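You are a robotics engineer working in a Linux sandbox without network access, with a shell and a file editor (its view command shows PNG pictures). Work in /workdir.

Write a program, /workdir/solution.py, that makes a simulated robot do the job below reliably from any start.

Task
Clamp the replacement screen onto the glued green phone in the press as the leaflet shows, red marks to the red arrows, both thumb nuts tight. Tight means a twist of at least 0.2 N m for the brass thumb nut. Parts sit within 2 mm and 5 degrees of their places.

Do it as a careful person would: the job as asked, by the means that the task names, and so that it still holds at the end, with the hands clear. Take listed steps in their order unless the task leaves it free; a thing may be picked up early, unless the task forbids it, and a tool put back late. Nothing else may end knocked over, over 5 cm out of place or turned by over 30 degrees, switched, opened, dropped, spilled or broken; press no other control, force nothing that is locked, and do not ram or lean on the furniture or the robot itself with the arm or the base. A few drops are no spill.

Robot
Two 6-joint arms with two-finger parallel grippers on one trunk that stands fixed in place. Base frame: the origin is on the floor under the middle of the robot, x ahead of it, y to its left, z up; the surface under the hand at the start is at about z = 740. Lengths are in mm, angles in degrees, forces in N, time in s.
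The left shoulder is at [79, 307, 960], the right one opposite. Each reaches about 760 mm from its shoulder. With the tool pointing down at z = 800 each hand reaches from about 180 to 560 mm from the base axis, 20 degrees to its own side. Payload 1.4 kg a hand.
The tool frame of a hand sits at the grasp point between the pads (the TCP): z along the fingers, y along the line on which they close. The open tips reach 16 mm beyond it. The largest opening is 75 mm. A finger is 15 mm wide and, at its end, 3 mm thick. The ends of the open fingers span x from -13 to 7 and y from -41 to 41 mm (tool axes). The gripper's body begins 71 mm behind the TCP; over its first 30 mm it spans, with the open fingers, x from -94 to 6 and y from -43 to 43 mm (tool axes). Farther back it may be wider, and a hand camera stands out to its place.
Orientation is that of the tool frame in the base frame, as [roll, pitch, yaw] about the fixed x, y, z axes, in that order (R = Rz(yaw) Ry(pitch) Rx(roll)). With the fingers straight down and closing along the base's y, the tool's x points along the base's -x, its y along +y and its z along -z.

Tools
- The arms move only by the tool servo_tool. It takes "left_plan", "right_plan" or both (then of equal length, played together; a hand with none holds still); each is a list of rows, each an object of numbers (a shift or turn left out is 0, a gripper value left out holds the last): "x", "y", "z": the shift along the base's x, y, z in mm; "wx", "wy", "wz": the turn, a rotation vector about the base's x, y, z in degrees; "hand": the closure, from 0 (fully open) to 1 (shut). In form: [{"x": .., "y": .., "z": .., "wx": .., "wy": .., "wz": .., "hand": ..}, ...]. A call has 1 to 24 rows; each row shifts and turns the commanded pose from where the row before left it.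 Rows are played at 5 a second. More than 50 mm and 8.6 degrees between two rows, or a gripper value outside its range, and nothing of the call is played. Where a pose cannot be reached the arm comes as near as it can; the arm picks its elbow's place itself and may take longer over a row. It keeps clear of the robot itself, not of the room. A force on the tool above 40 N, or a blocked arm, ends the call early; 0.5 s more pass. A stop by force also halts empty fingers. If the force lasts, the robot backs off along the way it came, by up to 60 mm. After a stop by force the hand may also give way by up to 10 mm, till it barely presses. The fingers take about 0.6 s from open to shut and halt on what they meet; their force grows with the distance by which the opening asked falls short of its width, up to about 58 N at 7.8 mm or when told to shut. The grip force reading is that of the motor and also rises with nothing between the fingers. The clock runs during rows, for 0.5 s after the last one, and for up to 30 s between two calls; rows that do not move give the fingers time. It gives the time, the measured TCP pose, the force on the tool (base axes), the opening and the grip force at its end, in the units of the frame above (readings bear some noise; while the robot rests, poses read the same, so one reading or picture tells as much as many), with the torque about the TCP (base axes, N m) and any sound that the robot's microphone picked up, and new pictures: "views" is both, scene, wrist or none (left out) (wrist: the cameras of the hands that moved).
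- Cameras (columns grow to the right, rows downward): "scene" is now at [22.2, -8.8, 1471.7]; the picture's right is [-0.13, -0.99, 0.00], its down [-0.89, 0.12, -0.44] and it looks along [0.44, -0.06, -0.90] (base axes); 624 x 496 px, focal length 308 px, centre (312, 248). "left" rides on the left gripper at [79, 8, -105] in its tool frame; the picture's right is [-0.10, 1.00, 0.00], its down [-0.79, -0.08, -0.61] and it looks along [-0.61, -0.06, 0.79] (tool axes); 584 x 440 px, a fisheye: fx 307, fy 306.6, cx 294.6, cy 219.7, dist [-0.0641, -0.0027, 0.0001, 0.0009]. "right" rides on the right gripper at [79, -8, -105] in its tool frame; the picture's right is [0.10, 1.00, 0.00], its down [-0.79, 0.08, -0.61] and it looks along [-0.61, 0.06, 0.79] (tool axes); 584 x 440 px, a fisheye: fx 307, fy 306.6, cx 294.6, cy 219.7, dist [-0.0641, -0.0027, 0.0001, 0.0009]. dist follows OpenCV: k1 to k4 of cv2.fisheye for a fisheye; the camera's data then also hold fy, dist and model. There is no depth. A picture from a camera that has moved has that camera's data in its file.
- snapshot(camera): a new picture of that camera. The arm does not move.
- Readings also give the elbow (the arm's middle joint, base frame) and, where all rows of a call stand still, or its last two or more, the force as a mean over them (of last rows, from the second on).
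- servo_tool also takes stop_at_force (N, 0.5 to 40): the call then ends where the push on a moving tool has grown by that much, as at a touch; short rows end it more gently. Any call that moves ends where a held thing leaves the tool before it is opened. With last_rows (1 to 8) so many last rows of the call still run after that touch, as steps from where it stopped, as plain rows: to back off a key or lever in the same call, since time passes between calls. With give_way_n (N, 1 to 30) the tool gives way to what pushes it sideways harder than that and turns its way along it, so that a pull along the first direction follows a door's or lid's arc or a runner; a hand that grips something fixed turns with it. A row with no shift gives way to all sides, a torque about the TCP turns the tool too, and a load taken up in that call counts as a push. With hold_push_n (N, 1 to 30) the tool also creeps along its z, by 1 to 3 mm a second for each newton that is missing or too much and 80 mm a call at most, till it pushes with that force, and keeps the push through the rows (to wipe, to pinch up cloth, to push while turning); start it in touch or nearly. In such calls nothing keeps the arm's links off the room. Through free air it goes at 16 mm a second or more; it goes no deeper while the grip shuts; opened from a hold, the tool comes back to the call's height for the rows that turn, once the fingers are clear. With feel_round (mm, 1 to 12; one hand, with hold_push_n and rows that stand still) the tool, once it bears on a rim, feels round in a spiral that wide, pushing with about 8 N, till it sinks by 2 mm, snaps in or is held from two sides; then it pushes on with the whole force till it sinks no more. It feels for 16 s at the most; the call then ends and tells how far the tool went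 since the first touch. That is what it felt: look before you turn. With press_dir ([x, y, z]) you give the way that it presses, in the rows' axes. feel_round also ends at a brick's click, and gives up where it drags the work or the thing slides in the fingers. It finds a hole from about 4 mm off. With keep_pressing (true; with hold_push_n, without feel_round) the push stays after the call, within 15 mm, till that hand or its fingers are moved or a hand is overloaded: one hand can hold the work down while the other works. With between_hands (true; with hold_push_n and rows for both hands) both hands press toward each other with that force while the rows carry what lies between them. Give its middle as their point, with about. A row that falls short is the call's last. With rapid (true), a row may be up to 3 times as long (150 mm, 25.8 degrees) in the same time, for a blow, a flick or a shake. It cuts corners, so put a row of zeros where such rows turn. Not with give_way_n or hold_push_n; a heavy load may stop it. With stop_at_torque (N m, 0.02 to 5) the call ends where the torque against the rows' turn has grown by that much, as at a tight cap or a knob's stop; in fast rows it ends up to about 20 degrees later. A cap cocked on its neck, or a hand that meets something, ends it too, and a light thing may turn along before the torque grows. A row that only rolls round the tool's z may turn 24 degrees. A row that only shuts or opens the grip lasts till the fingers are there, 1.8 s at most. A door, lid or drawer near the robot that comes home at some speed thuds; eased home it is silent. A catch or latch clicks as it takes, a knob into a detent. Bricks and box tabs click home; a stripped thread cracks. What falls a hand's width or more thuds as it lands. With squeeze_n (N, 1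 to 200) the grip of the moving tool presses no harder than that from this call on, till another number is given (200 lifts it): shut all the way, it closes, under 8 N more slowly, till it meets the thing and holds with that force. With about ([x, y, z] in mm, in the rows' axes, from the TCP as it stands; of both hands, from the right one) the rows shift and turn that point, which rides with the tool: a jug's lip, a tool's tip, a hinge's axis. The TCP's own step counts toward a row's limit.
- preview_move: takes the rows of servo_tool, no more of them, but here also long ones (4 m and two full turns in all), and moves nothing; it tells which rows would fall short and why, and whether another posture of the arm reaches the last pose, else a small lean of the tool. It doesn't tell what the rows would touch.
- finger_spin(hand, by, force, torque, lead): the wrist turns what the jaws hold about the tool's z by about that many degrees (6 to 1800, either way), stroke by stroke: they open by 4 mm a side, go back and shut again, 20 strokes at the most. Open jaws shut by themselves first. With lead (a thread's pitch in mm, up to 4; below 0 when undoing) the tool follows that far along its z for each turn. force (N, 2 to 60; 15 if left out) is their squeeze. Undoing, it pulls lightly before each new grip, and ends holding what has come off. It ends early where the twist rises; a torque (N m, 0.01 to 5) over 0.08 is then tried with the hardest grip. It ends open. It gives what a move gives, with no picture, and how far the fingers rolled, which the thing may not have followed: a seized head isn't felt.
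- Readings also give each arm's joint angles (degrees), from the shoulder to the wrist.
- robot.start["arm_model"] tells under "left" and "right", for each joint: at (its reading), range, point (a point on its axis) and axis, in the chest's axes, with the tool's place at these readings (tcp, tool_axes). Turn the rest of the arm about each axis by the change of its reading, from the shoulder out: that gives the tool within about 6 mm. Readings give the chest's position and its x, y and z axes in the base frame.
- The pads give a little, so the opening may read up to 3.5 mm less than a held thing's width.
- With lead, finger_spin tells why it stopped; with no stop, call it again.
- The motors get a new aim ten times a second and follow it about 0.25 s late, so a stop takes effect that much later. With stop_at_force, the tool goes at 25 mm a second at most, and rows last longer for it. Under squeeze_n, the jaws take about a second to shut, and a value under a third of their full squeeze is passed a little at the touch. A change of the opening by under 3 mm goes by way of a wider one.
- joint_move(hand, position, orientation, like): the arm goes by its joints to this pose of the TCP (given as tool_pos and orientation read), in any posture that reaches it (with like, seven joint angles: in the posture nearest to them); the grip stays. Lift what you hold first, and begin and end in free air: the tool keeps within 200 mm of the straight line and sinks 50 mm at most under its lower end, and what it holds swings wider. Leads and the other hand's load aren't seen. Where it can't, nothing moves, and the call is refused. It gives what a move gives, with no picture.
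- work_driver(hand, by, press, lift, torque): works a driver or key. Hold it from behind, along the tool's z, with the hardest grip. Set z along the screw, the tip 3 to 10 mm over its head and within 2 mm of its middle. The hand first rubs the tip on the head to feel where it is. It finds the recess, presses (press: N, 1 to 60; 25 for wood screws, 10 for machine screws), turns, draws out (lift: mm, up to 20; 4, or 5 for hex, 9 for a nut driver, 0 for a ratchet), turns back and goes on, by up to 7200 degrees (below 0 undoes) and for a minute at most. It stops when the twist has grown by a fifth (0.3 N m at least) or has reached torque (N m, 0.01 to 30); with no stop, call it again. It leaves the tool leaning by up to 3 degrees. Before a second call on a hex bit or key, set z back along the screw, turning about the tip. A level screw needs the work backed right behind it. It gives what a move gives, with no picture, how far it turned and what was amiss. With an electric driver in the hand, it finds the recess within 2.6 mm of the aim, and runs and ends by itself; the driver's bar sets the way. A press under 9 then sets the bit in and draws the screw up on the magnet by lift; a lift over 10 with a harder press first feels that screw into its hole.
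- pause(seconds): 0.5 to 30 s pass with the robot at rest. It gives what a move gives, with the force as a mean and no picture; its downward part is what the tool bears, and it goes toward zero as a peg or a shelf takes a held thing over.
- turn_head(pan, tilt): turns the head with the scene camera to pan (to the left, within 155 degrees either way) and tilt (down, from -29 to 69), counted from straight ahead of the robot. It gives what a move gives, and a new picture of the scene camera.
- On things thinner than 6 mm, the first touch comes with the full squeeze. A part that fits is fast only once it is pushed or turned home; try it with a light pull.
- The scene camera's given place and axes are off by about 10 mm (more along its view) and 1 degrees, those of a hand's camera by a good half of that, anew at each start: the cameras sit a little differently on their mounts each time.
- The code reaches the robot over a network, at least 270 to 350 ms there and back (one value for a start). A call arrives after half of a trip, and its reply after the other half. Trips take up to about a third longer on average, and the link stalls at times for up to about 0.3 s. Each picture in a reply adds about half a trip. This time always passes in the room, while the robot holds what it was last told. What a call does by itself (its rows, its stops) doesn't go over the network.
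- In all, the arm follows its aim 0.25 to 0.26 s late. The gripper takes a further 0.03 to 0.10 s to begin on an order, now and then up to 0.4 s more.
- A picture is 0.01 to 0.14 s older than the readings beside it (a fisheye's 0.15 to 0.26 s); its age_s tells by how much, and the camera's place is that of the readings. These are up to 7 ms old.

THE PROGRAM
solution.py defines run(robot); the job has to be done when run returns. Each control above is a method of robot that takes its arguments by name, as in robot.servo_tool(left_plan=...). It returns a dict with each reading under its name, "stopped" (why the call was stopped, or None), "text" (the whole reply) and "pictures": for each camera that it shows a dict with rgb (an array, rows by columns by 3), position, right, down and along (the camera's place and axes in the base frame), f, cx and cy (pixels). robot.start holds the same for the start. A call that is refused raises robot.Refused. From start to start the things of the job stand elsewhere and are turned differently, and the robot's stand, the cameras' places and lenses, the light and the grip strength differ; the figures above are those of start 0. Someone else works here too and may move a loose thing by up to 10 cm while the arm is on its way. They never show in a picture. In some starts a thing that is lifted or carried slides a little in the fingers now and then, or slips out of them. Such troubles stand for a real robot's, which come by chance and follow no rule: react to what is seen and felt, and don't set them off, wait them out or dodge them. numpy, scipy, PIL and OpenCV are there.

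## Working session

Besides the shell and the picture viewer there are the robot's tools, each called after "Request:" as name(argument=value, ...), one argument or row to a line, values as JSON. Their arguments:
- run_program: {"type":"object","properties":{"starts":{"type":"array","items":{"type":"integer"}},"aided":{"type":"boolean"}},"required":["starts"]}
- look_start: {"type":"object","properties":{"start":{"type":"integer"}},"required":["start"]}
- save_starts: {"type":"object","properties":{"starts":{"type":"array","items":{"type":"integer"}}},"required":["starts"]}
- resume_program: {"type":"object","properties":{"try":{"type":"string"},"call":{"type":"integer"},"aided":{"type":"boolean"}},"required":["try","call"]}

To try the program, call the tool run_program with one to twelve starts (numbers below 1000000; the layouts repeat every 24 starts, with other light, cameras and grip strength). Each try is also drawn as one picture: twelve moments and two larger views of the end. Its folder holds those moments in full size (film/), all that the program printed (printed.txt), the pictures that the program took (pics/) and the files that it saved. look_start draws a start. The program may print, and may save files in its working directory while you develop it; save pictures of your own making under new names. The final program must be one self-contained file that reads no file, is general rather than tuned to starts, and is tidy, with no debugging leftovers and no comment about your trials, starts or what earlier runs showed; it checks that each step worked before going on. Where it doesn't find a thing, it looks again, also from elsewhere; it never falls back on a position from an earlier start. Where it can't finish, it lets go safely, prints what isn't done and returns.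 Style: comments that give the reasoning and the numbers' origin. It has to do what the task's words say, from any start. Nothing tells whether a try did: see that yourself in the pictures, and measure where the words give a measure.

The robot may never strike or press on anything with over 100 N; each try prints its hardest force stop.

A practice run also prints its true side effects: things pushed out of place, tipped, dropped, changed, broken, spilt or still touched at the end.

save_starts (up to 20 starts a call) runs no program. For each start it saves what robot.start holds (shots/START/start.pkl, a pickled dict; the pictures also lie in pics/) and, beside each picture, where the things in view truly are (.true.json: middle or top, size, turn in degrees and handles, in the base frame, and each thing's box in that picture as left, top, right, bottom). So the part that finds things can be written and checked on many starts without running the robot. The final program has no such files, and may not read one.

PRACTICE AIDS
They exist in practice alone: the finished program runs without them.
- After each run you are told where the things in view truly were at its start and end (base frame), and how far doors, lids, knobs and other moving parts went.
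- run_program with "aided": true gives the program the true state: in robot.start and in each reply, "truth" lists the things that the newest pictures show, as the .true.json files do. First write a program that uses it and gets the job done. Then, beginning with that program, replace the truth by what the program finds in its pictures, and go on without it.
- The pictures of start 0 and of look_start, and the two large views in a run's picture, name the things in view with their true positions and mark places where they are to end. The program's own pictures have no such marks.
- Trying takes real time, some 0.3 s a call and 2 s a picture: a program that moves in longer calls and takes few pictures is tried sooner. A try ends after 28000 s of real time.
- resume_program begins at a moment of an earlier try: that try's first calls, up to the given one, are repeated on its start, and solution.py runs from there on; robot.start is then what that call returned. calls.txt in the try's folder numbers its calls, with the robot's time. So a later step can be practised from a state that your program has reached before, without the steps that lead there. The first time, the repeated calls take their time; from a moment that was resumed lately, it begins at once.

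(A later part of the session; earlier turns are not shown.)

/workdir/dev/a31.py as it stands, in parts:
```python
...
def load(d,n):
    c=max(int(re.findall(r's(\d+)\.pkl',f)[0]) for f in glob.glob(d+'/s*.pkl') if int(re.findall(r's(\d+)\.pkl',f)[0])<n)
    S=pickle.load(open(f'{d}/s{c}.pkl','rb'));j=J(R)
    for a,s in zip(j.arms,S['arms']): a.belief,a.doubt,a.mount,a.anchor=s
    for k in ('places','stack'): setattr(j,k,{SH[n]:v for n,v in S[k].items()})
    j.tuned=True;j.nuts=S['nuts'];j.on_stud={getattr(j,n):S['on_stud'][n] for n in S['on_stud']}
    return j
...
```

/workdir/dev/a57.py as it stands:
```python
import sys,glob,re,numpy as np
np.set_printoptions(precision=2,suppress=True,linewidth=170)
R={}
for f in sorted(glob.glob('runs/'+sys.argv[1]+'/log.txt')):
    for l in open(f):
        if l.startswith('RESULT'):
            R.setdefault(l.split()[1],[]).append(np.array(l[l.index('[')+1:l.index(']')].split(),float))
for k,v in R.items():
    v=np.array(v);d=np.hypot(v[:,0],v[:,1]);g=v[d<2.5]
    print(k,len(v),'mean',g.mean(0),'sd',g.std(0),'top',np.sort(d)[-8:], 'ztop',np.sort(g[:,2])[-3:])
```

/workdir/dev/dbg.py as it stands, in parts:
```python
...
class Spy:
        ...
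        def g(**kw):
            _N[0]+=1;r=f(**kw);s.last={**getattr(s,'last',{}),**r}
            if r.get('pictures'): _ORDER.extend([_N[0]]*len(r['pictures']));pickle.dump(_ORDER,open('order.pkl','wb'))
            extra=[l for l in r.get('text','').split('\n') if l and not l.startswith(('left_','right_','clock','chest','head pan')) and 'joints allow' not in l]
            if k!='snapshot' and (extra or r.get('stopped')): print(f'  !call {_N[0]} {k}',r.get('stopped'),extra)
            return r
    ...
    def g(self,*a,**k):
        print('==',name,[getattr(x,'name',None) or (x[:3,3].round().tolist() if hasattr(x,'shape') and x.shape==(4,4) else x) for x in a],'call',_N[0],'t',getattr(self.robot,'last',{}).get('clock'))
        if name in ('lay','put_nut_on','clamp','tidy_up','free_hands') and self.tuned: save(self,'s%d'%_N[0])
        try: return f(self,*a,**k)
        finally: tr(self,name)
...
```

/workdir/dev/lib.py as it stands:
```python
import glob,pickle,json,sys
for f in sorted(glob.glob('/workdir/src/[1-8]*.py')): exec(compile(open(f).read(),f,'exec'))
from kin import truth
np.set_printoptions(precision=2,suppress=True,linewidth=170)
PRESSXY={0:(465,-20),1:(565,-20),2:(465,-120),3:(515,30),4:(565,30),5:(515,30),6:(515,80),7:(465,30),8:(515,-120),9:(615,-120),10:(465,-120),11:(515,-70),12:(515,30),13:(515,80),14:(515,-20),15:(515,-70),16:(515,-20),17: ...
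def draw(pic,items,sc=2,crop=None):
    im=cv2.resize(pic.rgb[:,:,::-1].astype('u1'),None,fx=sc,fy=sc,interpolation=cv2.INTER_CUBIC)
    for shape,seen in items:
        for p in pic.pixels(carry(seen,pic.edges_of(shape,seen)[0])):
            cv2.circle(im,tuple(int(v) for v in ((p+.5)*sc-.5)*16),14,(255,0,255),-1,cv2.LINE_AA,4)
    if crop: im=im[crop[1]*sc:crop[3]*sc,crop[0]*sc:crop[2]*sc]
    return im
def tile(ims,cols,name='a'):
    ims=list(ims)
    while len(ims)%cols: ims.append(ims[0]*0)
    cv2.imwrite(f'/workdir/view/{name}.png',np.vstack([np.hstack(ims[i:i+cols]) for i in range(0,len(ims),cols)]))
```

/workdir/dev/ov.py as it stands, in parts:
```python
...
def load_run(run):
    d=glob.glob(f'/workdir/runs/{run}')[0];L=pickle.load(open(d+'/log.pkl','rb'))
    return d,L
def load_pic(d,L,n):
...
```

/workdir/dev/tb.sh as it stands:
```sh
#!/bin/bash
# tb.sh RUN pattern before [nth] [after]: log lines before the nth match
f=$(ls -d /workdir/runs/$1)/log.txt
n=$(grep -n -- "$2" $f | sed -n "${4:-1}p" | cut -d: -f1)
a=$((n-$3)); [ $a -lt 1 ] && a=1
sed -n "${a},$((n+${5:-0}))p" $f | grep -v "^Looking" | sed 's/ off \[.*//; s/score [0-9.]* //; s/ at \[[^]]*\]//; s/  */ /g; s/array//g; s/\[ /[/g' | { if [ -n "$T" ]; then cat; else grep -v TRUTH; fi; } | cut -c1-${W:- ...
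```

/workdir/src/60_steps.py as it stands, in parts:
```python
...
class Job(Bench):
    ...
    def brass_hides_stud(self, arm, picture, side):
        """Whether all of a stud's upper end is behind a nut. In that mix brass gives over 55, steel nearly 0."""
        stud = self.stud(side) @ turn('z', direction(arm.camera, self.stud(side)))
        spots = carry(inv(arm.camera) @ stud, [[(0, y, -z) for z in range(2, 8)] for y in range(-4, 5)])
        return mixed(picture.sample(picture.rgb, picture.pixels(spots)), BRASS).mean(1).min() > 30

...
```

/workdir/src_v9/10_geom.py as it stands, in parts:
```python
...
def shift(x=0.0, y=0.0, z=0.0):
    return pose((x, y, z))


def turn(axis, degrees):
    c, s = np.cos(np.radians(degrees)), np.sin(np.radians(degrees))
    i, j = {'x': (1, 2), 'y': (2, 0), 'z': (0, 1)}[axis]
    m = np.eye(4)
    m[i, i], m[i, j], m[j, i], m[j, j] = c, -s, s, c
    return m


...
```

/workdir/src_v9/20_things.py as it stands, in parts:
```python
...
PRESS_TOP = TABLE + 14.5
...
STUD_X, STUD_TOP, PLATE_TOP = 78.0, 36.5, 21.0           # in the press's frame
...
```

```bash
cd /workdir && cat dev/fake.py | head -60
```

```text
# smoke test of the code paths with a crude stand-in (no pictures): catches typos before a long run
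import sys;sys.path.insert(0,'/workdir/dev')
from a31 import *
import lib,time
d,L=load_run('035_start0');j=load(d,8)
def play(**o):
    for a in j.arms:
        for r in a.rows:
            if 'hand' in r: a.opening=75*(1-r['hand'])
        if a.rows: a.joints=a.goal=np.clip(a.joints,*a.aim-LAGS)+np.random.randn(6)*.03
        a.rows=[]
j.play=play;j.picture=lambda c:None;Arm.grips=lambda s,w:True
j.see=lambda arm,p,shape,guess,*a,**k:Fit(inv(arm.camera)@guess,np.eye(6)*10,100,100)
j.survey=lambda:None;j.retake_aims=lambda:None
def bear(arm,**o): arm.joints=arm.goal=arm.aim=arm.solve(over(arm.tool,-9 if o else -5))[0]
j.bear_down=bear
t=time.time()
j.places[PHONE]=shift(60,-150)@j.places[PHONE]@turn('x',12);j.put_back(j.left,PHONE);print('put',time.time()-t)
j.setbacks=1
try: j.work()
except Trouble as e: print(e)
j.tidy_up();print(time.time()-t)
```

```bash
cd /workdir && sed -i 's/^j.survey=lambda:None;/j.survey=lambda:None;j.brass_hides_stud=lambda *a:True;/' dev/fake.py && python dev/fake.py 2>&1 | grep -v "^ 6:\|^spin" | tail -12 | cut -c1-200
cat > dev/a63.py <<'E'
import sys;sys.path.insert(0,'/workdir/dev')
from a31 import *
d,L=load_run('056_start90');j=load(d,274)
for n in (232,244,270,290,306,330):
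    e=[e for e in L if e['n']==n][0];g=[e for e in L if e['n']<n and e['shape']=='stud'][-1]['guess']@turn('x',-90)@shift(y=4)
    class A: camera=e['camera']
    j.stud=lambda s:shift(*g[:2,3],PRESS_TOP+STUD_TOP)
    print(n,j.brass_hides_stud(A,load_pic(d,L,n),None))
E
python dev/a63.py
```

```text
shut plate 0.0 [-0.64  0.36 -5.69] 
misfit [-0.97  0.87 27.61  0.32  0.34  0.  ] [-0.17 -0.35  0.08 -0.04  0.02  0.  ] [ 0.5  0.3 -0.6] [ 0.2   0.68 -0.22  0.22 -0.39 -0.36]
lowered [ 2.53 -3.68 10.98 -1.19 -0.99  0.05] 12.735419893961382 [ 0.5  0.3 -0.6]
RESULT plate [ 0. -0.  0.  0.  0.  0.]
shut nut 0.0 [-0.9  -0.21 -8.76] 
rest -0.12119098922266858 [-1.16 -0.7 ] [ 0.5  0.3 -0.6]
hop 9.001449683606324 [-1.09 -0.66] [ 0.5  0.3 -0.6] True
shut nut 0.0 [ 2.58  0.07 -5.4 ] 
rest 0.07309989237103309 [-1.11 -0.85] [ 0.5  0.3 -0.6]
hop 8.975988528017297 [-1.21 -0.94] [ 0.5  0.3 -0.6] True
the nuts do not stay tight
3.9655086994171143
232 False
244 True
270 True
290 False
306 False
330 False
```

Request:
run_program(
  starts=[95,96,97,98,99,100,101,102,103,104,105,106],
  aided=true,
)

```text
start 95: the program ran to its end; ended at 905 s after 422 calls; force stops 0; side effects: none; picture: runs/057_start95/film.png
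truly, at the start (base frame, mm): glued green phone middle [482.0, 300.0, 757.0], turned -77.0 degrees; replacement screen middle [575.0, 322.0, 754.0], turned -77.0 degrees; yellow rubber pad middle [534.0, -311.0, 756.0], turned -97.0 degrees; blue pressure plate middle [622.0, -322.0, 757.0], turned -97.0 degrees; brass thumb nut middle [376.0, 46.0, 747.0], turned 161.0 degrees; brass thumb nut middle [401.0, -122.0, 747.0], turned 78.0 degrees; black press board middle [538.0, -312.0, 747.0], turned -97.0 degrees; grey screen board middle [527.0, 311.0, 746.0], turned -77.0 degrees
truly, at the end (base frame, mm): glued green phone middle [544.0, 25.0, 758.0], turned -90.0 degrees; replacement screen middle [545.0, 25.0, 760.0], turned -90.0 degrees; yellow rubber pad middle [545.0, 24.0, 764.0], turned -90.0 degrees; blue pressure plate middle [544.0, 24.0, 771.0], turned -90.0 degrees; brass thumb nut middle [544.0, 102.0, 783.0], turned 133.0 degrees; brass thumb nut middle [545.0, -54.0, 783.0], turned 25.0 degrees; black press board middle [504.0, -310.0, 747.0], turned -97.0 degrees; grey screen board middle [527.0, 311.0, 746.0], turned -77.0 degrees
ok
['the nut is not where it was expected'] ['The screen is clamped onto the phone and both nuts are tight.\n', 'END 904.5 calls 422\n']

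start 96: the program ran to its end; ended at 838 s after 375 calls; force stops 0; side effects: none; picture: runs/057_start96/film.png
truly, at the start (base frame, mm): glued green phone middle [439.0, 298.0, 757.0], turned -120.0 degrees; replacement screen middle [522.0, 250.0, 754.0], turned -120.0 degrees; yellow rubber pad middle [415.0, -297.0, 756.0], turned -68.0 degrees; blue pressure plate middle [496.0, -263.0, 757.0], turned -68.0 degrees; brass thumb nut middle [411.0, -393.0, 753.0], turned 101.0 degrees; brass thumb nut middle [365.0, -57.0, 747.0], turned -20.0 degrees; black press board middle [418.0, -295.0, 747.0], turned -68.0 degrees; screen press base middle [465.0, -20.0, 765.0], turned -90.0 degrees; grey screen board middle [479.0, 275.0, 746.0], turned -120.0 degrees
truly, at the end (base frame, mm): glued green phone middle [450.0, -12.0, 758.0], turned -92.0 degrees; replacement screen middle [450.0, -12.0, 760.0], turned -92.0 degrees; yellow rubber pad middle [451.0, -12.0, 764.0], turned -92.0 degrees; blue pressure plate middle [450.0, -12.0, 771.0], turned -92.0 degrees; brass thumb nut middle [453.0, 66.0, 783.0], turned 114.0 degrees; brass thumb nut middle [448.0, -90.0, 783.0], turned -79.0 degrees; black press board middle [418.0, -295.0, 747.0], turned -68.0 degrees; grey screen board middle [479.0, 275.0, 746.0], turned -120.0 degrees
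ok
[] ['The screen is clamped onto the phone and both nuts are tight.\n', 'END 837.1 calls 375\n']

start 97: the program ran to its end; ended at 1106 s after 506 calls; force stops 0; side effects: none; picture: runs/057_start97/film.png
truly, at the start (base frame, mm): glued green phone middle [486.0, 288.0, 757.0], turned -70.0 degrees; replacement screen middle [576.0, 322.0, 754.0], turned -70.0 degrees; yellow rubber pad middle [572.0, -336.0, 756.0], turned -100.0 degrees; blue pressure plate middle [659.0, -350.0, 757.0], turned -100.0 degrees; brass thumb nut middle [399.0, -197.0, 747.0], turned -81.0 degrees; brass thumb nut middle [382.0, -411.0, 747.0], turned 89.0 degrees; screen press base middle [565.0, -20.0, 765.0], turned -90.0 degrees; grey screen board middle [529.0, 304.0, 746.0], turned -70.0 degrees; black press board middle [576.0, -336.0, 747.0], turned -100.0 degrees
truly, at the end (base frame, mm): glued green phone middle [547.0, -19.0, 758.0], turned -89.0 degrees; replacement screen middle [547.0, -18.0, 760.0], turned -89.0 degrees; yellow rubber pad middle [547.0, -18.0, 764.0], turned -89.0 degrees; blue pressure plate middle [547.0, -19.0, 771.0], turned -89.0 degrees; brass thumb nut middle [545.0, 60.0, 783.0], turned -107.0 degrees; brass thumb nut middle [549.0, -96.0, 783.0], turned 82.0 degrees; grey screen board middle [529.0, 304.0, 746.0], turned -70.0 degrees; black press board middle [559.0, -338.0, 747.0], turned -99.0 degrees
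ok
['a move ended early (stopped in row 1 (right hand): the held thing left the tool; the commanded pose is now the measured one)'] ['The screen is clamped onto the phone and both nuts are tight.\n', 'END 1105.1 calls 506\n']

start 98: the program ran to its end; ended at 1340 s after 592 calls; force stops 0; side effects: none; picture: runs/057_start98/film.png
truly, at the start (base frame, mm): glued green phone middle [450.0, 147.0, 757.0], turned -79.0 degrees; replacement screen middle [544.0, 165.0, 754.0], turned -79.0 degrees; yellow rubber pad middle [399.0, -442.0, 756.0], turned -101.0 degrees; blue pressure plate middle [485.0, -459.0, 757.0], turned -101.0 degrees; brass thumb nut middle [369.0, -33.0, 747.0], turned 141.0 degrees; brass thumb nut middle [585.0, -456.0, 747.0], turned -159.0 degrees; black press board middle [403.0, -443.0, 747.0], turned -101.0 degrees; grey screen board middle [495.0, 155.0, 746.0], turned -79.0 degrees
truly, at the end (base frame, mm): glued green phone middle [445.0, -100.0, 758.0], turned -89.0 degrees; replacement screen middle [445.0, -100.0, 760.0], turned -89.0 degrees; yellow rubber pad middle [446.0, -100.0, 764.0], turned -89.0 degrees; blue pressure plate middle [445.0, -101.0, 771.0], turned -90.0 degrees; brass thumb nut middle [445.0, -178.0, 783.0], turned 73.0 degrees; brass thumb nut middle [444.0, -22.0, 783.0], turned 66.0 degrees; black press board middle [404.0, -441.0, 747.0], turned -102.0 degrees; grey screen board middle [495.0, 155.0, 746.0], turned -79.0 degrees
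ok
['a move ended early (stopped in row 15 (right hand): the held thing left the tool; the commanded pose is now the measured one)', 'a move ended early (stopped in row 11 (right hand): the held thing left the tool; the commanded pose is now the measured one)', 'the fingers have missed a nut', 'the nut is not where it was expected', 'a nut had to be tipped off its rim'] ['The screen is clamped onto the phone and both nuts are tight.\n', 'END 1339.3 calls 592\n']

start 99: the program ran to its end; ended at 1164 s after 536 calls; force stops 0; side effects: none; picture: runs/057_start99/film.png
truly, at the start (base frame, mm): glued green phone middle [517.0, 293.0, 757.0], turned -72.0 degrees; replacement screen middle [608.0, 323.0, 754.0], turned -72.0 degrees; yellow rubber pad middle [504.0, -297.0, 756.0], turned -78.0 degrees; blue pressure plate middle [590.0, -279.0, 757.0], turned -78.0 degrees; brass thumb nut middle [327.0, 9.0, 747.0], turned 137.0 degrees; brass thumb nut middle [655.0, -24.0, 747.0], turned -43.0 degrees; screen press base middle [515.0, 30.0, 765.0], turned -90.0 degrees; black press board middle [508.0, -296.0, 747.0], turned -78.0 degrees; grey screen board middle [561.0, 307.0, 746.0], turned -72.0 degrees
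truly, at the end (base frame, mm): glued green phone middle [491.0, 16.0, 758.0], turned -92.0 degrees; replacement screen middle [491.0, 16.0, 760.0], turned -92.0 degrees; yellow rubber pad middle [491.0, 16.0, 764.0], turned -93.0 degrees; blue pressure plate middle [491.0, 15.0, 771.0], turned -93.0 degrees; brass thumb nut middle [487.0, -62.0, 783.0], turned 70.0 degrees; brass thumb nut middle [495.0, 94.0, 783.0], turned -78.0 degrees; black press board middle [490.0, -300.0, 747.0], turned -78.0 degrees; grey screen board middle [528.0, 307.0, 746.0], turned -71.0 degrees
ok
['a move ended early (stopped in row 8 (left hand): the held thing left the tool; the commanded pose is now the measured one)', 'a move ended early (stopped in row 16 (right hand): the held thing left the tool; the commanded pose is now the measured one)'] ['The screen is clamped onto the phone and both nuts are tight.\n', 'END 1163.3 calls 536\n']

start 100: the program ran to its end; ended at 1207 s after 544 calls; force stops 0; side effects: none; picture: runs/057_start100/film.png
truly, at the start (base frame, mm): glued green phone middle [446.0, 310.0, 757.0], turned -75.0 degrees; replacement screen middle [539.0, 335.0, 754.0], turned -75.0 degrees; yellow rubber pad middle [489.0, -268.0, 756.0], turned -82.0 degrees; blue pressure plate middle [577.0, -255.0, 757.0], turned -82.0 degrees; brass thumb nut middle [387.0, -101.0, 747.0], turned -45.0 degrees; brass thumb nut middle [445.0, 79.0, 747.0], turned -19.0 degrees; grey screen board middle [490.0, 322.0, 746.0], turned -75.0 degrees; screen press base middle [565.0, 30.0, 765.0], turned -90.0 degrees; black press board middle [493.0, -267.0, 747.0], turned -82.0 degrees
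truly, at the end (base frame, mm): glued green phone middle [546.0, 23.0, 758.0], turned -91.0 degrees; replacement screen middle [546.0, 23.0, 760.0], turned -91.0 degrees; yellow rubber pad middle [546.0, 23.0, 764.0], turned -91.0 degrees; blue pressure plate middle [546.0, 23.0, 771.0], turned -92.0 degrees; brass thumb nut middle [544.0, -55.0, 783.0], turned -95.0 degrees; brass thumb nut middle [547.0, 101.0, 783.0], turned -83.0 degrees; grey screen board middle [490.0, 322.0, 746.0], turned -75.0 degrees; black press board middle [497.0, -261.0, 747.0], turned -83.0 degrees
ok
['the pad has not settled in its place'] ['The screen is clamped onto the phone and both nuts are tight.\n', 'END 1206.4 calls 544\n']

start 101: the program ran to its end; ended at 2332 s after 1012 calls; force stops 0; side effects: none; picture: runs/057_start101/film.png
truly, at the start (base frame, mm): glued green phone middle [493.0, 303.0, 757.0], turned -121.0 degrees; replacement screen middle [575.0, 253.0, 754.0], turned -121.0 degrees; yellow rubber pad middle [536.0, -227.0, 756.0], turned -84.0 degrees; blue pressure plate middle [624.0, -218.0, 757.0], turned -84.0 degrees; brass thumb nut middle [364.0, -331.0, 747.0], turned -52.0 degrees; brass thumb nut middle [367.0, -156.0, 747.0], turned 17.0 degrees; screen press base middle [515.0, 30.0, 765.0], turned -90.0 degrees; grey screen board middle [533.0, 279.0, 746.0], turned -121.0 degrees
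truly, at the end (base frame, mm): glued green phone middle [499.0, 22.0, 758.0], turned -89.0 degrees; replacement screen middle [499.0, 22.0, 760.0], turned -89.0 degrees; yellow rubber pad middle [499.0, 22.0, 764.0], turned -89.0 degrees; blue pressure plate middle [499.0, 22.0, 771.0], turned -89.0 degrees; brass thumb nut middle [500.0, -56.0, 783.0], turned -66.0 degrees; brass thumb nut middle [498.0, 100.0, 783.0], turned 169.0 degrees; grey screen board middle [533.0, 279.0, 746.0], turned -121.0 degrees; black press board middle [527.0, -232.0, 747.0], turned -85.0 degrees
ok
['a move ended early (stopped in row 18 (left hand): the held thing left the tool; the commanded pose is now the measured one)', 'a move ended early (stopped in row 9 (left hand): the held thing left the tool; the commanded pose is now the measured one)', 'a move ended early (stopped in row 20 (right hand): the held thing left the tool; the commanded pose is now the measured one)', 'a move ended early (stopped in row 6 (right hand): the held thing left the tool; the commanded pose is now the measured one)', 'the fingers shut to 0 mm, not on the plate', 'the pad has been shifted', 'a move ended early (stopped in row 24 (right hand): the held thing left the tool; the commanded pose is now the measured one)', 'a nut would not go onto its stud', 'a move ended early (stopped in row 13 (right hand): the held thing left the tool; the commanded pose is now the measured one)', 'a nut had to be turned over'] ['The screen is clamped onto the phone and both nuts are tight.\n', 'END 2331.3 calls 1012\n']

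start 102: the program ran to its end; ended at 1067 s after 490 calls; force stops 0; side effects: none; picture: runs/057_start102/film.png
truly, at the start (base frame, mm): glued green phone middle [376.0, 351.0, 757.0], turned -86.0 degrees; replacement screen middle [472.0, 357.0, 754.0], turned -86.0 degrees; yellow rubber pad middle [549.0, -232.0, 756.0], turned -87.0 degrees; blue pressure plate middle [636.0, -227.0, 757.0], turned -87.0 degrees; brass thumb nut middle [616.0, 117.0, 747.0], turned -88.0 degrees; brass thumb nut middle [399.0, 80.0, 747.0], turned 22.0 degrees; screen press base middle [515.0, 80.0, 765.0], turned -90.0 degrees; grey screen board middle [422.0, 354.0, 746.0], turned -86.0 degrees; black press board middle [553.0, -232.0, 747.0], turned -87.0 degrees
truly, at the end (base frame, mm): glued green phone middle [506.0, 61.0, 758.0], turned -90.0 degrees; replacement screen middle [506.0, 61.0, 760.0], turned -90.0 degrees; yellow rubber pad middle [506.0, 61.0, 764.0], turned -91.0 degrees; blue pressure plate middle [507.0, 61.0, 771.0], turned -90.0 degrees; brass thumb nut middle [507.0, 139.0, 783.0], turned -146.0 degrees; brass thumb nut middle [506.0, -17.0, 783.0], turned -131.0 degrees; grey screen board middle [422.0, 354.0, 746.0], turned -86.0 degrees; black press board middle [532.0, -233.0, 747.0], turned -86.0 degrees
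ok
[] ['The screen is clamped onto the phone and both nuts are tight.\n', 'END 1066.1 calls 490\n']

start 103: the program ran to its end; ended at 935 s after 411 calls; force stops 0; side effects: none; picture: runs/057_start103/film.png
truly, at the start (base frame, mm): glued green phone middle [398.0, 274.0, 757.0], turned -83.0 degrees; replacement screen middle [493.0, 285.0, 754.0], turned -83.0 degrees; yellow rubber pad middle [377.0, -193.0, 756.0], turned -89.0 degrees; blue pressure plate middle [465.0, -192.0, 757.0], turned -89.0 degrees; brass thumb nut middle [319.0, 104.0, 747.0], turned -78.0 degrees; brass thumb nut middle [545.0, -358.0, 747.0], turned 98.0 degrees; grey screen board middle [443.0, 279.0, 746.0], turned -83.0 degrees; screen press base middle [465.0, 30.0, 765.0], turned -90.0 degrees; black press board middle [381.0, -193.0, 747.0], turned -89.0 degrees
truly, at the end (base frame, mm): glued green phone middle [445.0, 27.0, 758.0], turned -88.0 degrees; replacement screen middle [445.0, 27.0, 760.0], turned -88.0 degrees; yellow rubber pad middle [445.0, 26.0, 764.0], turned -88.0 degrees; blue pressure plate middle [445.0, 26.0, 771.0], turned -89.0 degrees; brass thumb nut middle [447.0, -51.0, 783.0], turned -154.0 degrees; brass thumb nut middle [442.0, 105.0, 783.0], turned 104.0 degrees; grey screen board middle [443.0, 279.0, 746.0], turned -83.0 degrees; black press board middle [381.0, -193.0, 747.0], turned -89.0 degrees
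ok
[] ['The screen is clamped onto the phone and both nuts are tight.\n', 'END 934.3 calls 411\n']

start 104: the program ran to its end; ended at 1133 s after 566 calls; force stops 0; side effects: none; picture: runs/057_start104/film.png
truly, at the start (base frame, mm): glued green phone middle [461.0, 229.0, 757.0], turned -125.0 degrees; replacement screen middle [539.0, 173.0, 754.0], turned -125.0 degrees; yellow rubber pad middle [451.0, -442.0, 756.0], turned -82.0 degrees; blue pressure plate middle [538.0, -429.0, 757.0], turned -82.0 degrees; brass thumb nut middle [335.0, -89.0, 747.0], turned -75.0 degrees; brass thumb nut middle [632.0, -384.0, 747.0], turned -91.0 degrees; black press board middle [455.0, -441.0, 747.0], turned -82.0 degrees; screen press base middle [515.0, -120.0, 765.0], turned -90.0 degrees; grey screen board middle [498.0, 202.0, 746.0], turned -125.0 degrees
truly, at the end (base frame, mm): glued green phone middle [505.0, -108.0, 758.0], turned -90.0 degrees; replacement screen middle [506.0, -108.0, 760.0], turned -90.0 degrees; yellow rubber pad middle [506.0, -108.0, 764.0], turned -90.0 degrees; blue pressure plate middle [505.0, -108.0, 771.0], turned -90.0 degrees; brass thumb nut middle [506.0, -186.0, 783.0], turned -135.0 degrees; brass thumb nut middle [505.0, -30.0, 783.0], turned -71.0 degrees; black press board middle [455.0, -441.0, 747.0], turned -82.0 degrees; grey screen board middle [498.0, 202.0, 746.0], turned -125.0 degrees
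ok
['a move ended early (stopped in row 11 (right hand): the held thing left the tool; the commanded pose is now the measured one)', 'the nut is not where it was expected'] ['The screen is clamped onto the phone and both nuts are tight.\n', 'END 1132.7 calls 566\n']

start 105: the program ran to its end; ended at 1137 s after 521 calls; force stops 0; side effects: none; picture: runs/057_start105/film.png
truly, at the start (base frame, mm): glued green phone middle [501.0, 179.0, 757.0], turned -68.0 degrees; replacement screen middle [590.0, 214.0, 754.0], turned -68.0 degrees; yellow rubber pad middle [569.0, -376.0, 756.0], turned -97.0 degrees; blue pressure plate middle [657.0, -386.0, 757.0], turned -97.0 degrees; brass thumb nut middle [459.0, -157.0, 747.0], turned 43.0 degrees; brass thumb nut middle [529.0, -463.0, 753.0], turned -40.0 degrees; grey screen board middle [544.0, 196.0, 746.0], turned -68.0 degrees; black press board middle [573.0, -376.0, 747.0], turned -97.0 degrees
truly, at the end (base frame, mm): glued green phone middle [600.0, -113.0, 758.0], turned -89.0 degrees; replacement screen middle [600.0, -113.0, 760.0], turned -89.0 degrees; yellow rubber pad middle [600.0, -113.0, 764.0], turned -89.0 degrees; blue pressure plate middle [600.0, -113.0, 771.0], turned -89.0 degrees; brass thumb nut middle [601.0, -191.0, 783.0], turned 3.0 degrees; brass thumb nut middle [599.0, -35.0, 783.0], turned -22.0 degrees; black press board middle [566.0, -372.0, 747.0], turned -97.0 degrees; grey screen board middle [528.0, 199.0, 746.0], turned -68.0 degrees
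ok
[] ['The screen is clamped onto the phone and both nuts are tight.\n', 'END 1136.4 calls 521\n']

start 106: the program ran to its end; ended at 1056 s after 455 calls; force stops 0; side effects: none; picture: runs/057_start106/film.png
truly, at the start (base frame, mm): glued green phone middle [435.0, 142.0, 757.0], turned -86.0 degrees; replacement screen middle [531.0, 149.0, 754.0], turned -86.0 degrees; yellow rubber pad middle [429.0, -425.0, 756.0], turned -90.0 degrees; blue pressure plate middle [517.0, -425.0, 757.0], turned -90.0 degrees; brass thumb nut middle [266.0, -356.0, 747.0], turned 10.0 degrees; brass thumb nut middle [755.0, -369.0, 747.0], turned 40.0 degrees; black press board middle [433.0, -425.0, 747.0], turned -90.0 degrees; screen press base middle [465.0, -120.0, 765.0], turned -90.0 degrees; grey screen board middle [481.0, 145.0, 746.0], turned -86.0 degrees
truly, at the end (base frame, mm): glued green phone middle [452.0, -106.0, 758.0], turned -90.0 degrees; replacement screen middle [453.0, -106.0, 760.0], turned -90.0 degrees; yellow rubber pad middle [453.0, -105.0, 764.0], turned -90.0 degrees; blue pressure plate middle [453.0, -107.0, 771.0], turned -89.0 degrees; brass thumb nut middle [453.0, -184.0, 783.0], turned 5.0 degrees; brass thumb nut middle [451.0, -28.0, 783.0], turned 42.0 degrees; black press board middle [433.0, -425.0, 747.0], turned -90.0 degrees; grey screen board middle [481.0, 145.0, 746.0], turned -86.0 degrees; screen press base middle [452.0, -106.0, 765.0], turned -90.0 degrees
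ok
[] ['The screen is clamped onto the phone and both nuts are tight.\n', 'END 1055.0 calls 455\n']
```

```bash
cd /workdir; for s in 95 99; do grep -n "== slide_board\|tidy_up \[\|board share\|board score\|TROUBLE" runs/057_start$s/log.txt | cut -c1-220 ; echo; done; T=1 dev/tb.sh 057_start100 "TROUBLE" 12 1 1 | cut -c1-200; grep "^rest\|^hop\|shut nut\|TROUBLE\|== pick_nut" runs/057_start101/log.txt | cut -c1-120;  python dev/a57.py '057*' | tail -12
```

```text
166:== slide_board ['black board', [-40.0, 1.0, 0.0]] call 131 t 231.7
167:  see#133 r black board score 0.00 share 0.73 hits 76 at [ 529.55 -301.13  744.97   -0.03   -0.31  -96.24] vs guess [ 6.45 -2.05 -1.03  0.19 -0.21  0.76] off [ 0.22  0.07  0.53  1.22  0.66 -1.2 ]
261:TROUBLE call 204 the nut is not where it was expected | work put_nut_on pick_nut find_nut see_nut see
420:== tidy_up [] call 397 t 854.1
421:  see#400 r black board score 0.00 share 1.00 hits 119 at [ 503.29 -297.72  745.73   -0.12   -0.12  -97.51] vs guess [ 4.98 -0.2  -0.27  0.01 -0.15 -0.51] off [ 0.38 -0.46  0.96  1.03  0.62 -0.4 ]

47:TROUBLE call 44 a move ended early (stopped in row 8 (left hand): the held thing left the tool; the commanded pose is now the measured one) | work lay place_part misfit look play
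128:== slide_board ['grey board', [-35.0, -1.0, 0.0]] call 101 t 198.8
129:  see#103 l grey board score 0.00 share 0.94 hits 99 at [551.06 279.18 745.3    0.26   0.82 -71.9 ] vs guess [-8.19 -2.15 -0.7  -0.26  0.76  0.1 ] off [-0.27  0.4  -0.32  0.42 -1.2   0.53]
259:== slide_board ['black board', [-25.0, -1.0, 0.0]] call 199 t 356.3
260:  see#201 r black board score 0.00 share 0.69 hits 68 at [ 498.78 -334.08  744.94    0.47    0.77  -78.78] vs guess [-2.51 -3.44 -1.06 -0.11  0.83 -0.78] off [-0.11 -0.16  0.31 -1.88  0.83  0.92]
285:TROUBLE call 223 a move ended early (stopped in row 16 (right hand): the held thing left the tool; the commanded pose is now the measured one) | work lay place_part misfit look play
299:  see#233 r black board score 0.00 share 0.91 hits 99 at [ 495.68 -338.87  745.01   -0.1     0.11  -78.71] vs guess [-7.91 -5.91 -0.99 -0.13  0.02  0.29] off [-0.3  -0.29  0.22 -2.01  0.79  0.97]
550:== tidy_up [] call 512 t 1111.0
551:  see#514 r black board score 0.00 share 0.81 hits 92 at [ 497.5  -339.32  746.07   -0.52    0.73  -77.91] vs guess [ 0.8   1.7   0.07 -0.8   0.22  0.8 ] off [-0.24  0.02  0.17 -1.98  1.27  0.5 ]
552:  see#516 l grey board score 0.00 share 1.00 hits 98 at [540.34 272.65 745.87   0.18   0.1  -71.72] vs guess [ 0.25  1.82 -0.13  0.08  0.18  0.28] off [-0.24  0.37 -0.69  0.57 -0.74  0.45]

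 see#133 r press share 0.93 hits 110 vs guess [0.15 -0.01 0.53 0.04 0.06 -0.11]
misfit [-1.2 1.43 6.22 0.45 0.13 -0.1 ] [0.25 0.42 0.15 0.09 -0.14 -0.17] [-0.5 0.2 -1.2] [-0.13 -1.42 -0.31 -0.27 -0.28 0.24]
 see#135 r pad share 0.97 hits 79 vs guess [-0.04 0. -0.02 0.06 0. -0.03]
 see#135 r press share 0.94 hits 117 vs guess [0.37 -0.59 -0.6 -0.18 -0.03 0.17]
lowered [-0.63 0.68 3.27 0.39 -0.06 -0.37] 3.5083565056982238 [-3.4 -2.2 -0.9]
 TRUTH place_part phone 467,8,758 -91 t0; screen 467,9,760 -91 t0; pad 467,9,767 -91 t1; plate 580,-251,757 -83 t0; nut 387,-101,747 -45 t0; nut 414,-330,753 -71 t0; base 467,9,765 -91 t0; black 497,-
== inspect ['right', 'pad'] call 135 t 252.0
 see#137 r press share 0.97 hits 186 vs guess [-0.18 0.19 0.26 -0.07 -0.05 0.01]
 see#137 r pad share 1.00 hits 97 vs guess [-2.1 2.14 0.17 -0.15 -0.01 -0.31]
RESULT pad [-2.1 2.14 0.17 -0.15 -0.01 -0.31]
 TRUTH inspect phone 467,8,758 -91 t0; screen 467,9,760 -91 t0; pad 469,10,765 -91 t0; plate 580,-251,757 -83 t0; nut 387,-101,747 -45 t0; nut 414,-330,753 -71 t0; base 467,9,765 -91 t0; black 497,-26
 TRUTH lay phone 467,8,758 -91 t0; screen 467,9,760 -91 t0; pad 469,10,765 -91 t0; plate 580,-251,757 -83 t0; nut 387,-101,747 -45 t0; nut 414,-330,753 -71 t0; base 467,9,765 -91 t0; black 497,-261,74
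TROUBLE call 137 the pad has not settled in its place | work lay
TROUBLE call 39 a move ended early (stopped in row 18 (left hand): the held thing left the tool; the commanded pose is n
TROUBLE call 81 a move ended early (stopped in row 9 (left hand): the held thing left the tool; the commanded pose is no
== pick_nut ['right', [370.0, -170.0, 755.0], 0, 8.0] call 175 t 348.5
shut nut 26.0 [ 1.26 -0.   -6.95] 
TROUBLE call 185 a move ended early (stopped in row 20 (right hand): the held thing left the tool; the commanded pose is
== pick_nut ['right', [363.0, -348.0, 755.0], 0, 11.0] call 201 t 409.2
shut nut 25.7 [-1.82 -0.57 -9.99] 
TROUBLE call 237 a move ended early (stopped in row 6 (right hand): the held thing left the tool; the commanded pose is 
TROUBLE call 270 the fingers shut to 0 mm, not on the plate | work lay put_back pick_part grasp
TROUBLE call 300 the pad has been shifted | work lay
TROUBLE call 325 a move ended early (stopped in row 24 (right hand): the held thing left the tool; the commanded pose is
== pick_nut ['right', [502.0, -324.0, 761.0], 3] call 452 t 917.0
shut nut 25.8 [ -1.52   0.78 -10.58] 
rest 2.8007172452386158 [0.88 0.77] [4.8 2.7 2.9]
hop 1.041252082694541 [ 6.83 -1.91] [4.9 2.3 5.6] True
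rest 0.9561978034585081 [1.48 1.41] [-0.5 -0.5  3.4]
hop -0.5148499390527377 [10.23  0.87] [5.9 4.6 6.2] False
rest -0.8542092153749081 [0.41 0.15] [2.5 0.9 2.3]
hop 0.3166732997311783 [ 8.18 -2.86] [5.1 3.8 4. ] False
rest -0.09681376468586222 [3.53 2.25] [5.8 3.4 4. ]
hop 0.5784916691396802 [11.41  1.14] [2.4 2.4 5. ] False
rest -0.22517838499175014 [3.17 1.82] [4.7 2.3 4.2]
hop 0.5728901541746154 [13.41 -0.8 ] [4.5 3.1 4.6] False
rest 0.7592132099524633 [-2.25 -0.97] [2.2 0.8 3.6]
hop 0.38048594045631035 [ 3.11 -4.86] [1.2 0.8 3. ] True
rest 0.3533573419665572 [-0.72  1.08] [2.8 1.  4.1]
hop -0.17511322241159633 [ 6.87 -0.81] [4.6 2.5 5.4] True
rest 0.11144801818318228 [1.36 2.27] [1.8 0.2 3.8]
hop -0.24183982291970096 [9.68 3.09] [5.3 4.6 5.9] False
rest -0.6769394826343387 [-2.11 -0.35] [4.6 2.7 2.1]
hop 14.661113273319415 [-6.61 -7.38] [-0.2 -0.7  0.7] True
rest 1.4617648431072894 [3.51 1.  ] [2.5 0.8 4. ]
hop -0.09207949054871278 [ 9.56 -2.45] [5.  3.5 5.1] False
rest -1.2186199967650282 [ 0.5  -0.66] [5.6 2.9 3.3]
hop 1.2500738667889664 [10.17  0.13] [3.8 4.2 5.9] False
rest 0.4917601188271874 [-0.05 -0.91] [3.  1.4 2.6]
hop 0.8906443795789301 [ 7.34 -4.23] [2.6 2.6 4.7] False
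TROUBLE call 628 a nut would not go onto its stud | work put_nut_on slip_nut_on
== pick_nut ['right', [509.0, -329.0, 761.0], 0, 11.0] call 652 t 1437.0
shut nut 25.8 [ 3.19 -0.42 -6.97] 
TROUBLE call 675 a move ended early (stopped in row 13 (right hand): the held thing left the tool; the commanded pose is
== pick_nut ['right', [506.0, -326.0, 761.0], 3] call 698 t 1544.7
shut nut 25.6 [ 1.16 -0.3  -7.6 ] 
rest -3.3401348627540983 [-0.91 -0.9 ] [4.  2.8 4.5]
hop 1.0072290814275675 [11.01  5.09] [3.4 3.1 7.5] True
rest 9.46643166041008 [0.41 0.17] [3.4 1.  2.6]
hop 9.478211641654866 [ 0.45 -0.7 ] [3.4 1.  2.6] True
TROUBLE call 772 a nut had to be turned over | work put_nut_on right_nut
== pick_nut ['right', [423.0, -327.0, 761.0], 24] call 791 t 1764.9
shut nut 25.6 [ 1.04 -0.05 -6.36] 
rest -1.0623718264530453 [0.9  1.49] [ 0.4 -0.3  4.1]
hop 7.957286645120234 [ 3.54 -2.6 ] [-0.1 -0.2 -0.7] True
phone 12 mean [-0.08 -0.02  0.63  0.02 -0.18  0.16] sd [0.16 0.21 0.1  0.12 0.05 0.16] top [0.23 0.24 0.25 0.25 0.27 0.28 0.36 0.54] ztop [0.71 0.74 0.76]
screen 13 mean [-0.39  0.35 -0.02  0.01 -0.04  0.41] sd [0.26 0.29 0.01 0.01 0.01 0.12] top [0.54 0.61 0.74 0.76 0.78 0.83 0.94 1.  ] ztop [-0.02 -0.02 -0.02]
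pad 24 mean [-0.27 -0.21  0.44  0.07 -0.02  0.19] sd [0.46 0.68 0.18 0.21 0.11 0.76] top [0.93 0.97 1.04 1.23 2.25 2.25 3.   3.11] ztop [0.64 0.64 0.78]
plate 12 mean [ 1.04 -0.23  0.77 -0.04  0.31 -0.13] sd [0.18 0.44 0.29 0.86 0.21 0.12] top [1.1  1.26 1.27 1.27 1.28 1.34 1.35 1.36] ztop [1.04 1.07 1.37]
```

```bash
cd /workdir && grep -n "see#.*\(stud\|nut's top\)\|^hop\|^felt" runs/057_start101/log.txt | sed 's/ score.*share/ sh/; s/ at \[[^]]*\]//; s/ off.*//' | head -60 | cut -c1-110
```

```text
586:felt -5.0 0.1
589:felt -2.5 0.2
592:felt 0.0 0.0
595:felt 2.5 26.1
609:  see#466 r nut's top sh 0.73 hits 16 vs guess [ 1.06 -0.04 -0.02 -0.01  0.02  0.  ]
612:  see#468 r nut's top sh 0.68 hits 15 vs guess [ 0.04 -0.08 -0.02 -0.01  0.02  0.  ]
613:  see#468 r stud sh 0.72 hits 13 vs guess [ 1.05 -1.88  0.    0.   -0.    0.  ]
623:  see#477 r nut's top sh 0.65 hits 13 vs guess [-0.47 -0.34 -0.01 -0.01 -0.    0.  ]
624:hop 1.041252082694541 [ 6.83 -1.91] [4.9 2.3 5.6] True
625:  see#482 r nut's top sh 0.67 hits 14 vs guess [-0.02 -0.18 -0.01 -0.01  0.    0.  ]
628:  see#484 r nut's top sh 0.71 hits 15 vs guess [ 0.01 -0.2  -0.01 -0.01 -0.    0.  ]
629:  see#484 r stud sh 0.78 hits 14 vs guess [ 0.47 -0.07  0.    0.   -0.    0.  ]
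639:  see#493 r nut's top sh 0.71 hits 15 vs guess [-0.11 -0.31 -0.01 -0.01  0.    0.  ]
640:hop -0.5148499390527377 [10.23  0.87] [5.9 4.6 6.2] False
641:  see#498 r nut's top sh 0.70 hits 14 vs guess [-0.   -0.41 -0.01 -0.    0.    0.  ]
644:  see#500 r nut's top sh 0.65 hits 13 vs guess [ 0.02 -0.35 -0.01 -0.01 -0.    0.  ]
645:  see#500 r stud sh 0.61 hits 11 vs guess [ 0.33  1.12  0.    0.   -0.    0.  ]
653:  see#506 r nut's top sh 0.76 hits 16 vs guess [ 0.03  0.01 -0.   -0.02 -0.02  0.  ]
654:hop 0.3166732997311783 [ 8.18 -2.86] [5.1 3.8 4. ] False
655:  see#511 r nut's top sh 0.76 hits 16 vs guess [ 0.01  0.12  0.   -0.03 -0.02 -0.  ]
658:  see#513 r nut's top sh 0.71 hits 15 vs guess [-0.01  0.03 -0.   -0.02 -0.02  0.  ]
659:  see#513 r stud sh 0.61 hits 11 vs guess [ 2.37 -2.06  0.    0.   -0.   -0.  ]
666:  see#518 r nut's top sh 0.67 hits 14 vs guess [ 0.09  0.04 -0.01 -0.02  0.    0.  ]
667:hop 0.5784916691396802 [11.41  1.14] [2.4 2.4 5. ] False
668:  see#523 r nut's top sh 0.76 hits 16 vs guess [-0.08  0.07 -0.   -0.02 -0.02  0.  ]
671:  see#525 r nut's top sh 0.73 hits 16 vs guess [ 0.02  0.08 -0.   -0.02 -0.02  0.  ]
672:  see#525 r stud sh 0.67 hits 12 vs guess [ 0.26  0.69  0.    0.   -0.    0.  ]
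680:  see#531 r nut's top sh 0.67 hits 14 vs guess [ 0.1   0.1  -0.01 -0.02  0.    0.  ]
681:hop 0.5728901541746154 [13.41 -0.8 ] [4.5 3.1 4.6] False
682:  see#536 r nut's top sh 0.68 hits 15 vs guess [-0.1   0.01 -0.   -0.03 -0.02  0.  ]
685:  see#538 r nut's top sh 0.71 hits 15 vs guess [ 0.11  0.23  0.   -0.04 -0.01 -0.  ]
686:  see#538 r stud sh 0.72 hits 13 vs guess [ 0.34 -1.6   0.    0.   -0.    0.  ]
695:  see#545 r nut's top sh 0.57 hits 12 vs guess [-0.28 -0.72 -0.    0.01 -0.01  0.  ]
696:hop 0.38048594045631035 [ 3.11 -4.86] [1.2 0.8 3. ] True
697:  see#550 r nut's top sh 0.71 hits 15 vs guess [ 0.07  0.1   0.   -0.03 -0.02 -0.  ]
700:  see#552 r nut's top sh 0.67 hits 14 vs guess [ 0.09  0.14 -0.01 -0.02  0.    0.  ]
701:  see#552 r stud sh 0.78 hits 14 vs guess [ 1.13 -1.01  0.    0.   -0.    0.  ]
708:  see#557 r nut's top sh 0.67 hits 14 vs guess [ 0.01  0.16 -0.01 -0.02  0.01  0.  ]
709:hop -0.17511322241159633 [ 6.87 -0.81] [4.6 2.5 5.4] True
710:  see#562 r nut's top sh 0.67 hits 14 vs guess [-0.07  0.16 -0.   -0.02 -0.01  0.  ]
713:  see#564 r nut's top sh 0.71 hits 15 vs guess [-0.09  0.03  0.   -0.02 -0.03 -0.  ]
714:  see#564 r stud sh 0.61 hits 11 vs guess [ 0.95 -1.32  0.    0.   -0.   -0.  ]
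722:  see#570 r nut's top sh 0.62 hits 13 vs guess [ 0.04  0.04 -0.01 -0.02 -0.01  0.  ]
723:hop -0.24183982291970096 [9.68 3.09] [5.3 4.6 5.9] False
724:  see#575 r nut's top sh 0.67 hits 14 vs guess [ 0.01  0.09 -0.   -0.02 -0.01  0.  ]
727:  see#577 r nut's top sh 0.67 hits 14 vs guess [-0.04  0.08  0.   -0.02 -0.02 -0.  ]
728:  see#577 r stud sh 0.72 hits 13 vs guess [ 0.27 -0.35  0.    0.   -0.   -0.  ]
737:  see#584 r nut's top sh 0.62 hits 13 vs guess [ 0.01  0.01 -0.   -0.03 -0.01  0.  ]
738:hop 14.661113273319415 [-6.61 -7.38] [-0.2 -0.7  0.7] True
739:  see#589 r nut's top sh 0.73 hits 16 vs guess [ 0.14  0.04  0.   -0.02 -0.03 -0.  ]
742:  see#591 r nut's top sh 0.81 hits 17 vs guess [ 0.27  0.33 -0.01 -0.03  0.02  0.  ]
743:  see#591 r stud sh 0.83 hits 15 vs guess [ 0.46 -0.43  0.    0.   -0.    0.  ]
749:  see#595 r nut's top sh 0.62 hits 13 vs guess [-0.25 -0.5  -0.01  0.01  0.01  0.  ]
750:hop -0.09207949054871278 [ 9.56 -2.45] [5.  3.5 5.1] False
751:  see#600 r nut's top sh 0.62 hits 13 vs guess [-0.15 -0.37  0.01  0.   -0.03 -0.  ]
754:  see#602 r nut's top sh 0.67 hits 14 vs guess [ 0.02 -0.36  0.   -0.   -0.02 -0.  ]
755:  see#602 r stud sh 0.78 hits 14 vs guess [ 0.68 -0.01  0.   -0.    0.    0.  ]
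764:  see#609 r nut's top sh 0.57 hits 12 vs guess [ 0.26 -0.42 -0.01  0.01  0.    0.  ]
765:hop 1.2500738667889664 [10.17  0.13] [3.8 4.2 5.9] False
766:  see#614 r nut's top sh 0.64 hits 14 vs guess [-0.2  -0.09  0.   -0.01 -0.03 -0.  ]
```

```bash
cd /workdir && python dev/ov.py 057_start101 3 5 220,100,350,240 1 468 477 493 518 531 545 557 570 584 609; grep "first touch" runs/057_start101/log.txt | grep -o "first touch: \[[^]]*\]" | tr '\n' ' '
```

```text
first touch: [3.3, -5.8, -0.3] first touch: [1.0, -1.8, 0.0] first touch: [0.2, -5.6, -0.1] first touch: [2.2, -5.8, 0.0] first touch: [2.3, -4.1, 0.1] first touch: [-0.1, -4.6, -0.3] first touch: [0.7, -4.0, -0.1] first touch: [0.3, -0.8, 0.1] first touch: [-1.6, -2.9, -14.7] first touch: [-0.7, -3.7, 0.0] first touch: [1.5, -0.5, -0.1] first touch: [1.1, -4.0, -0.3] first touch: [3.7, 3.6, -0.2] first touch: [-2.4, -3.7, -8.8] 
```

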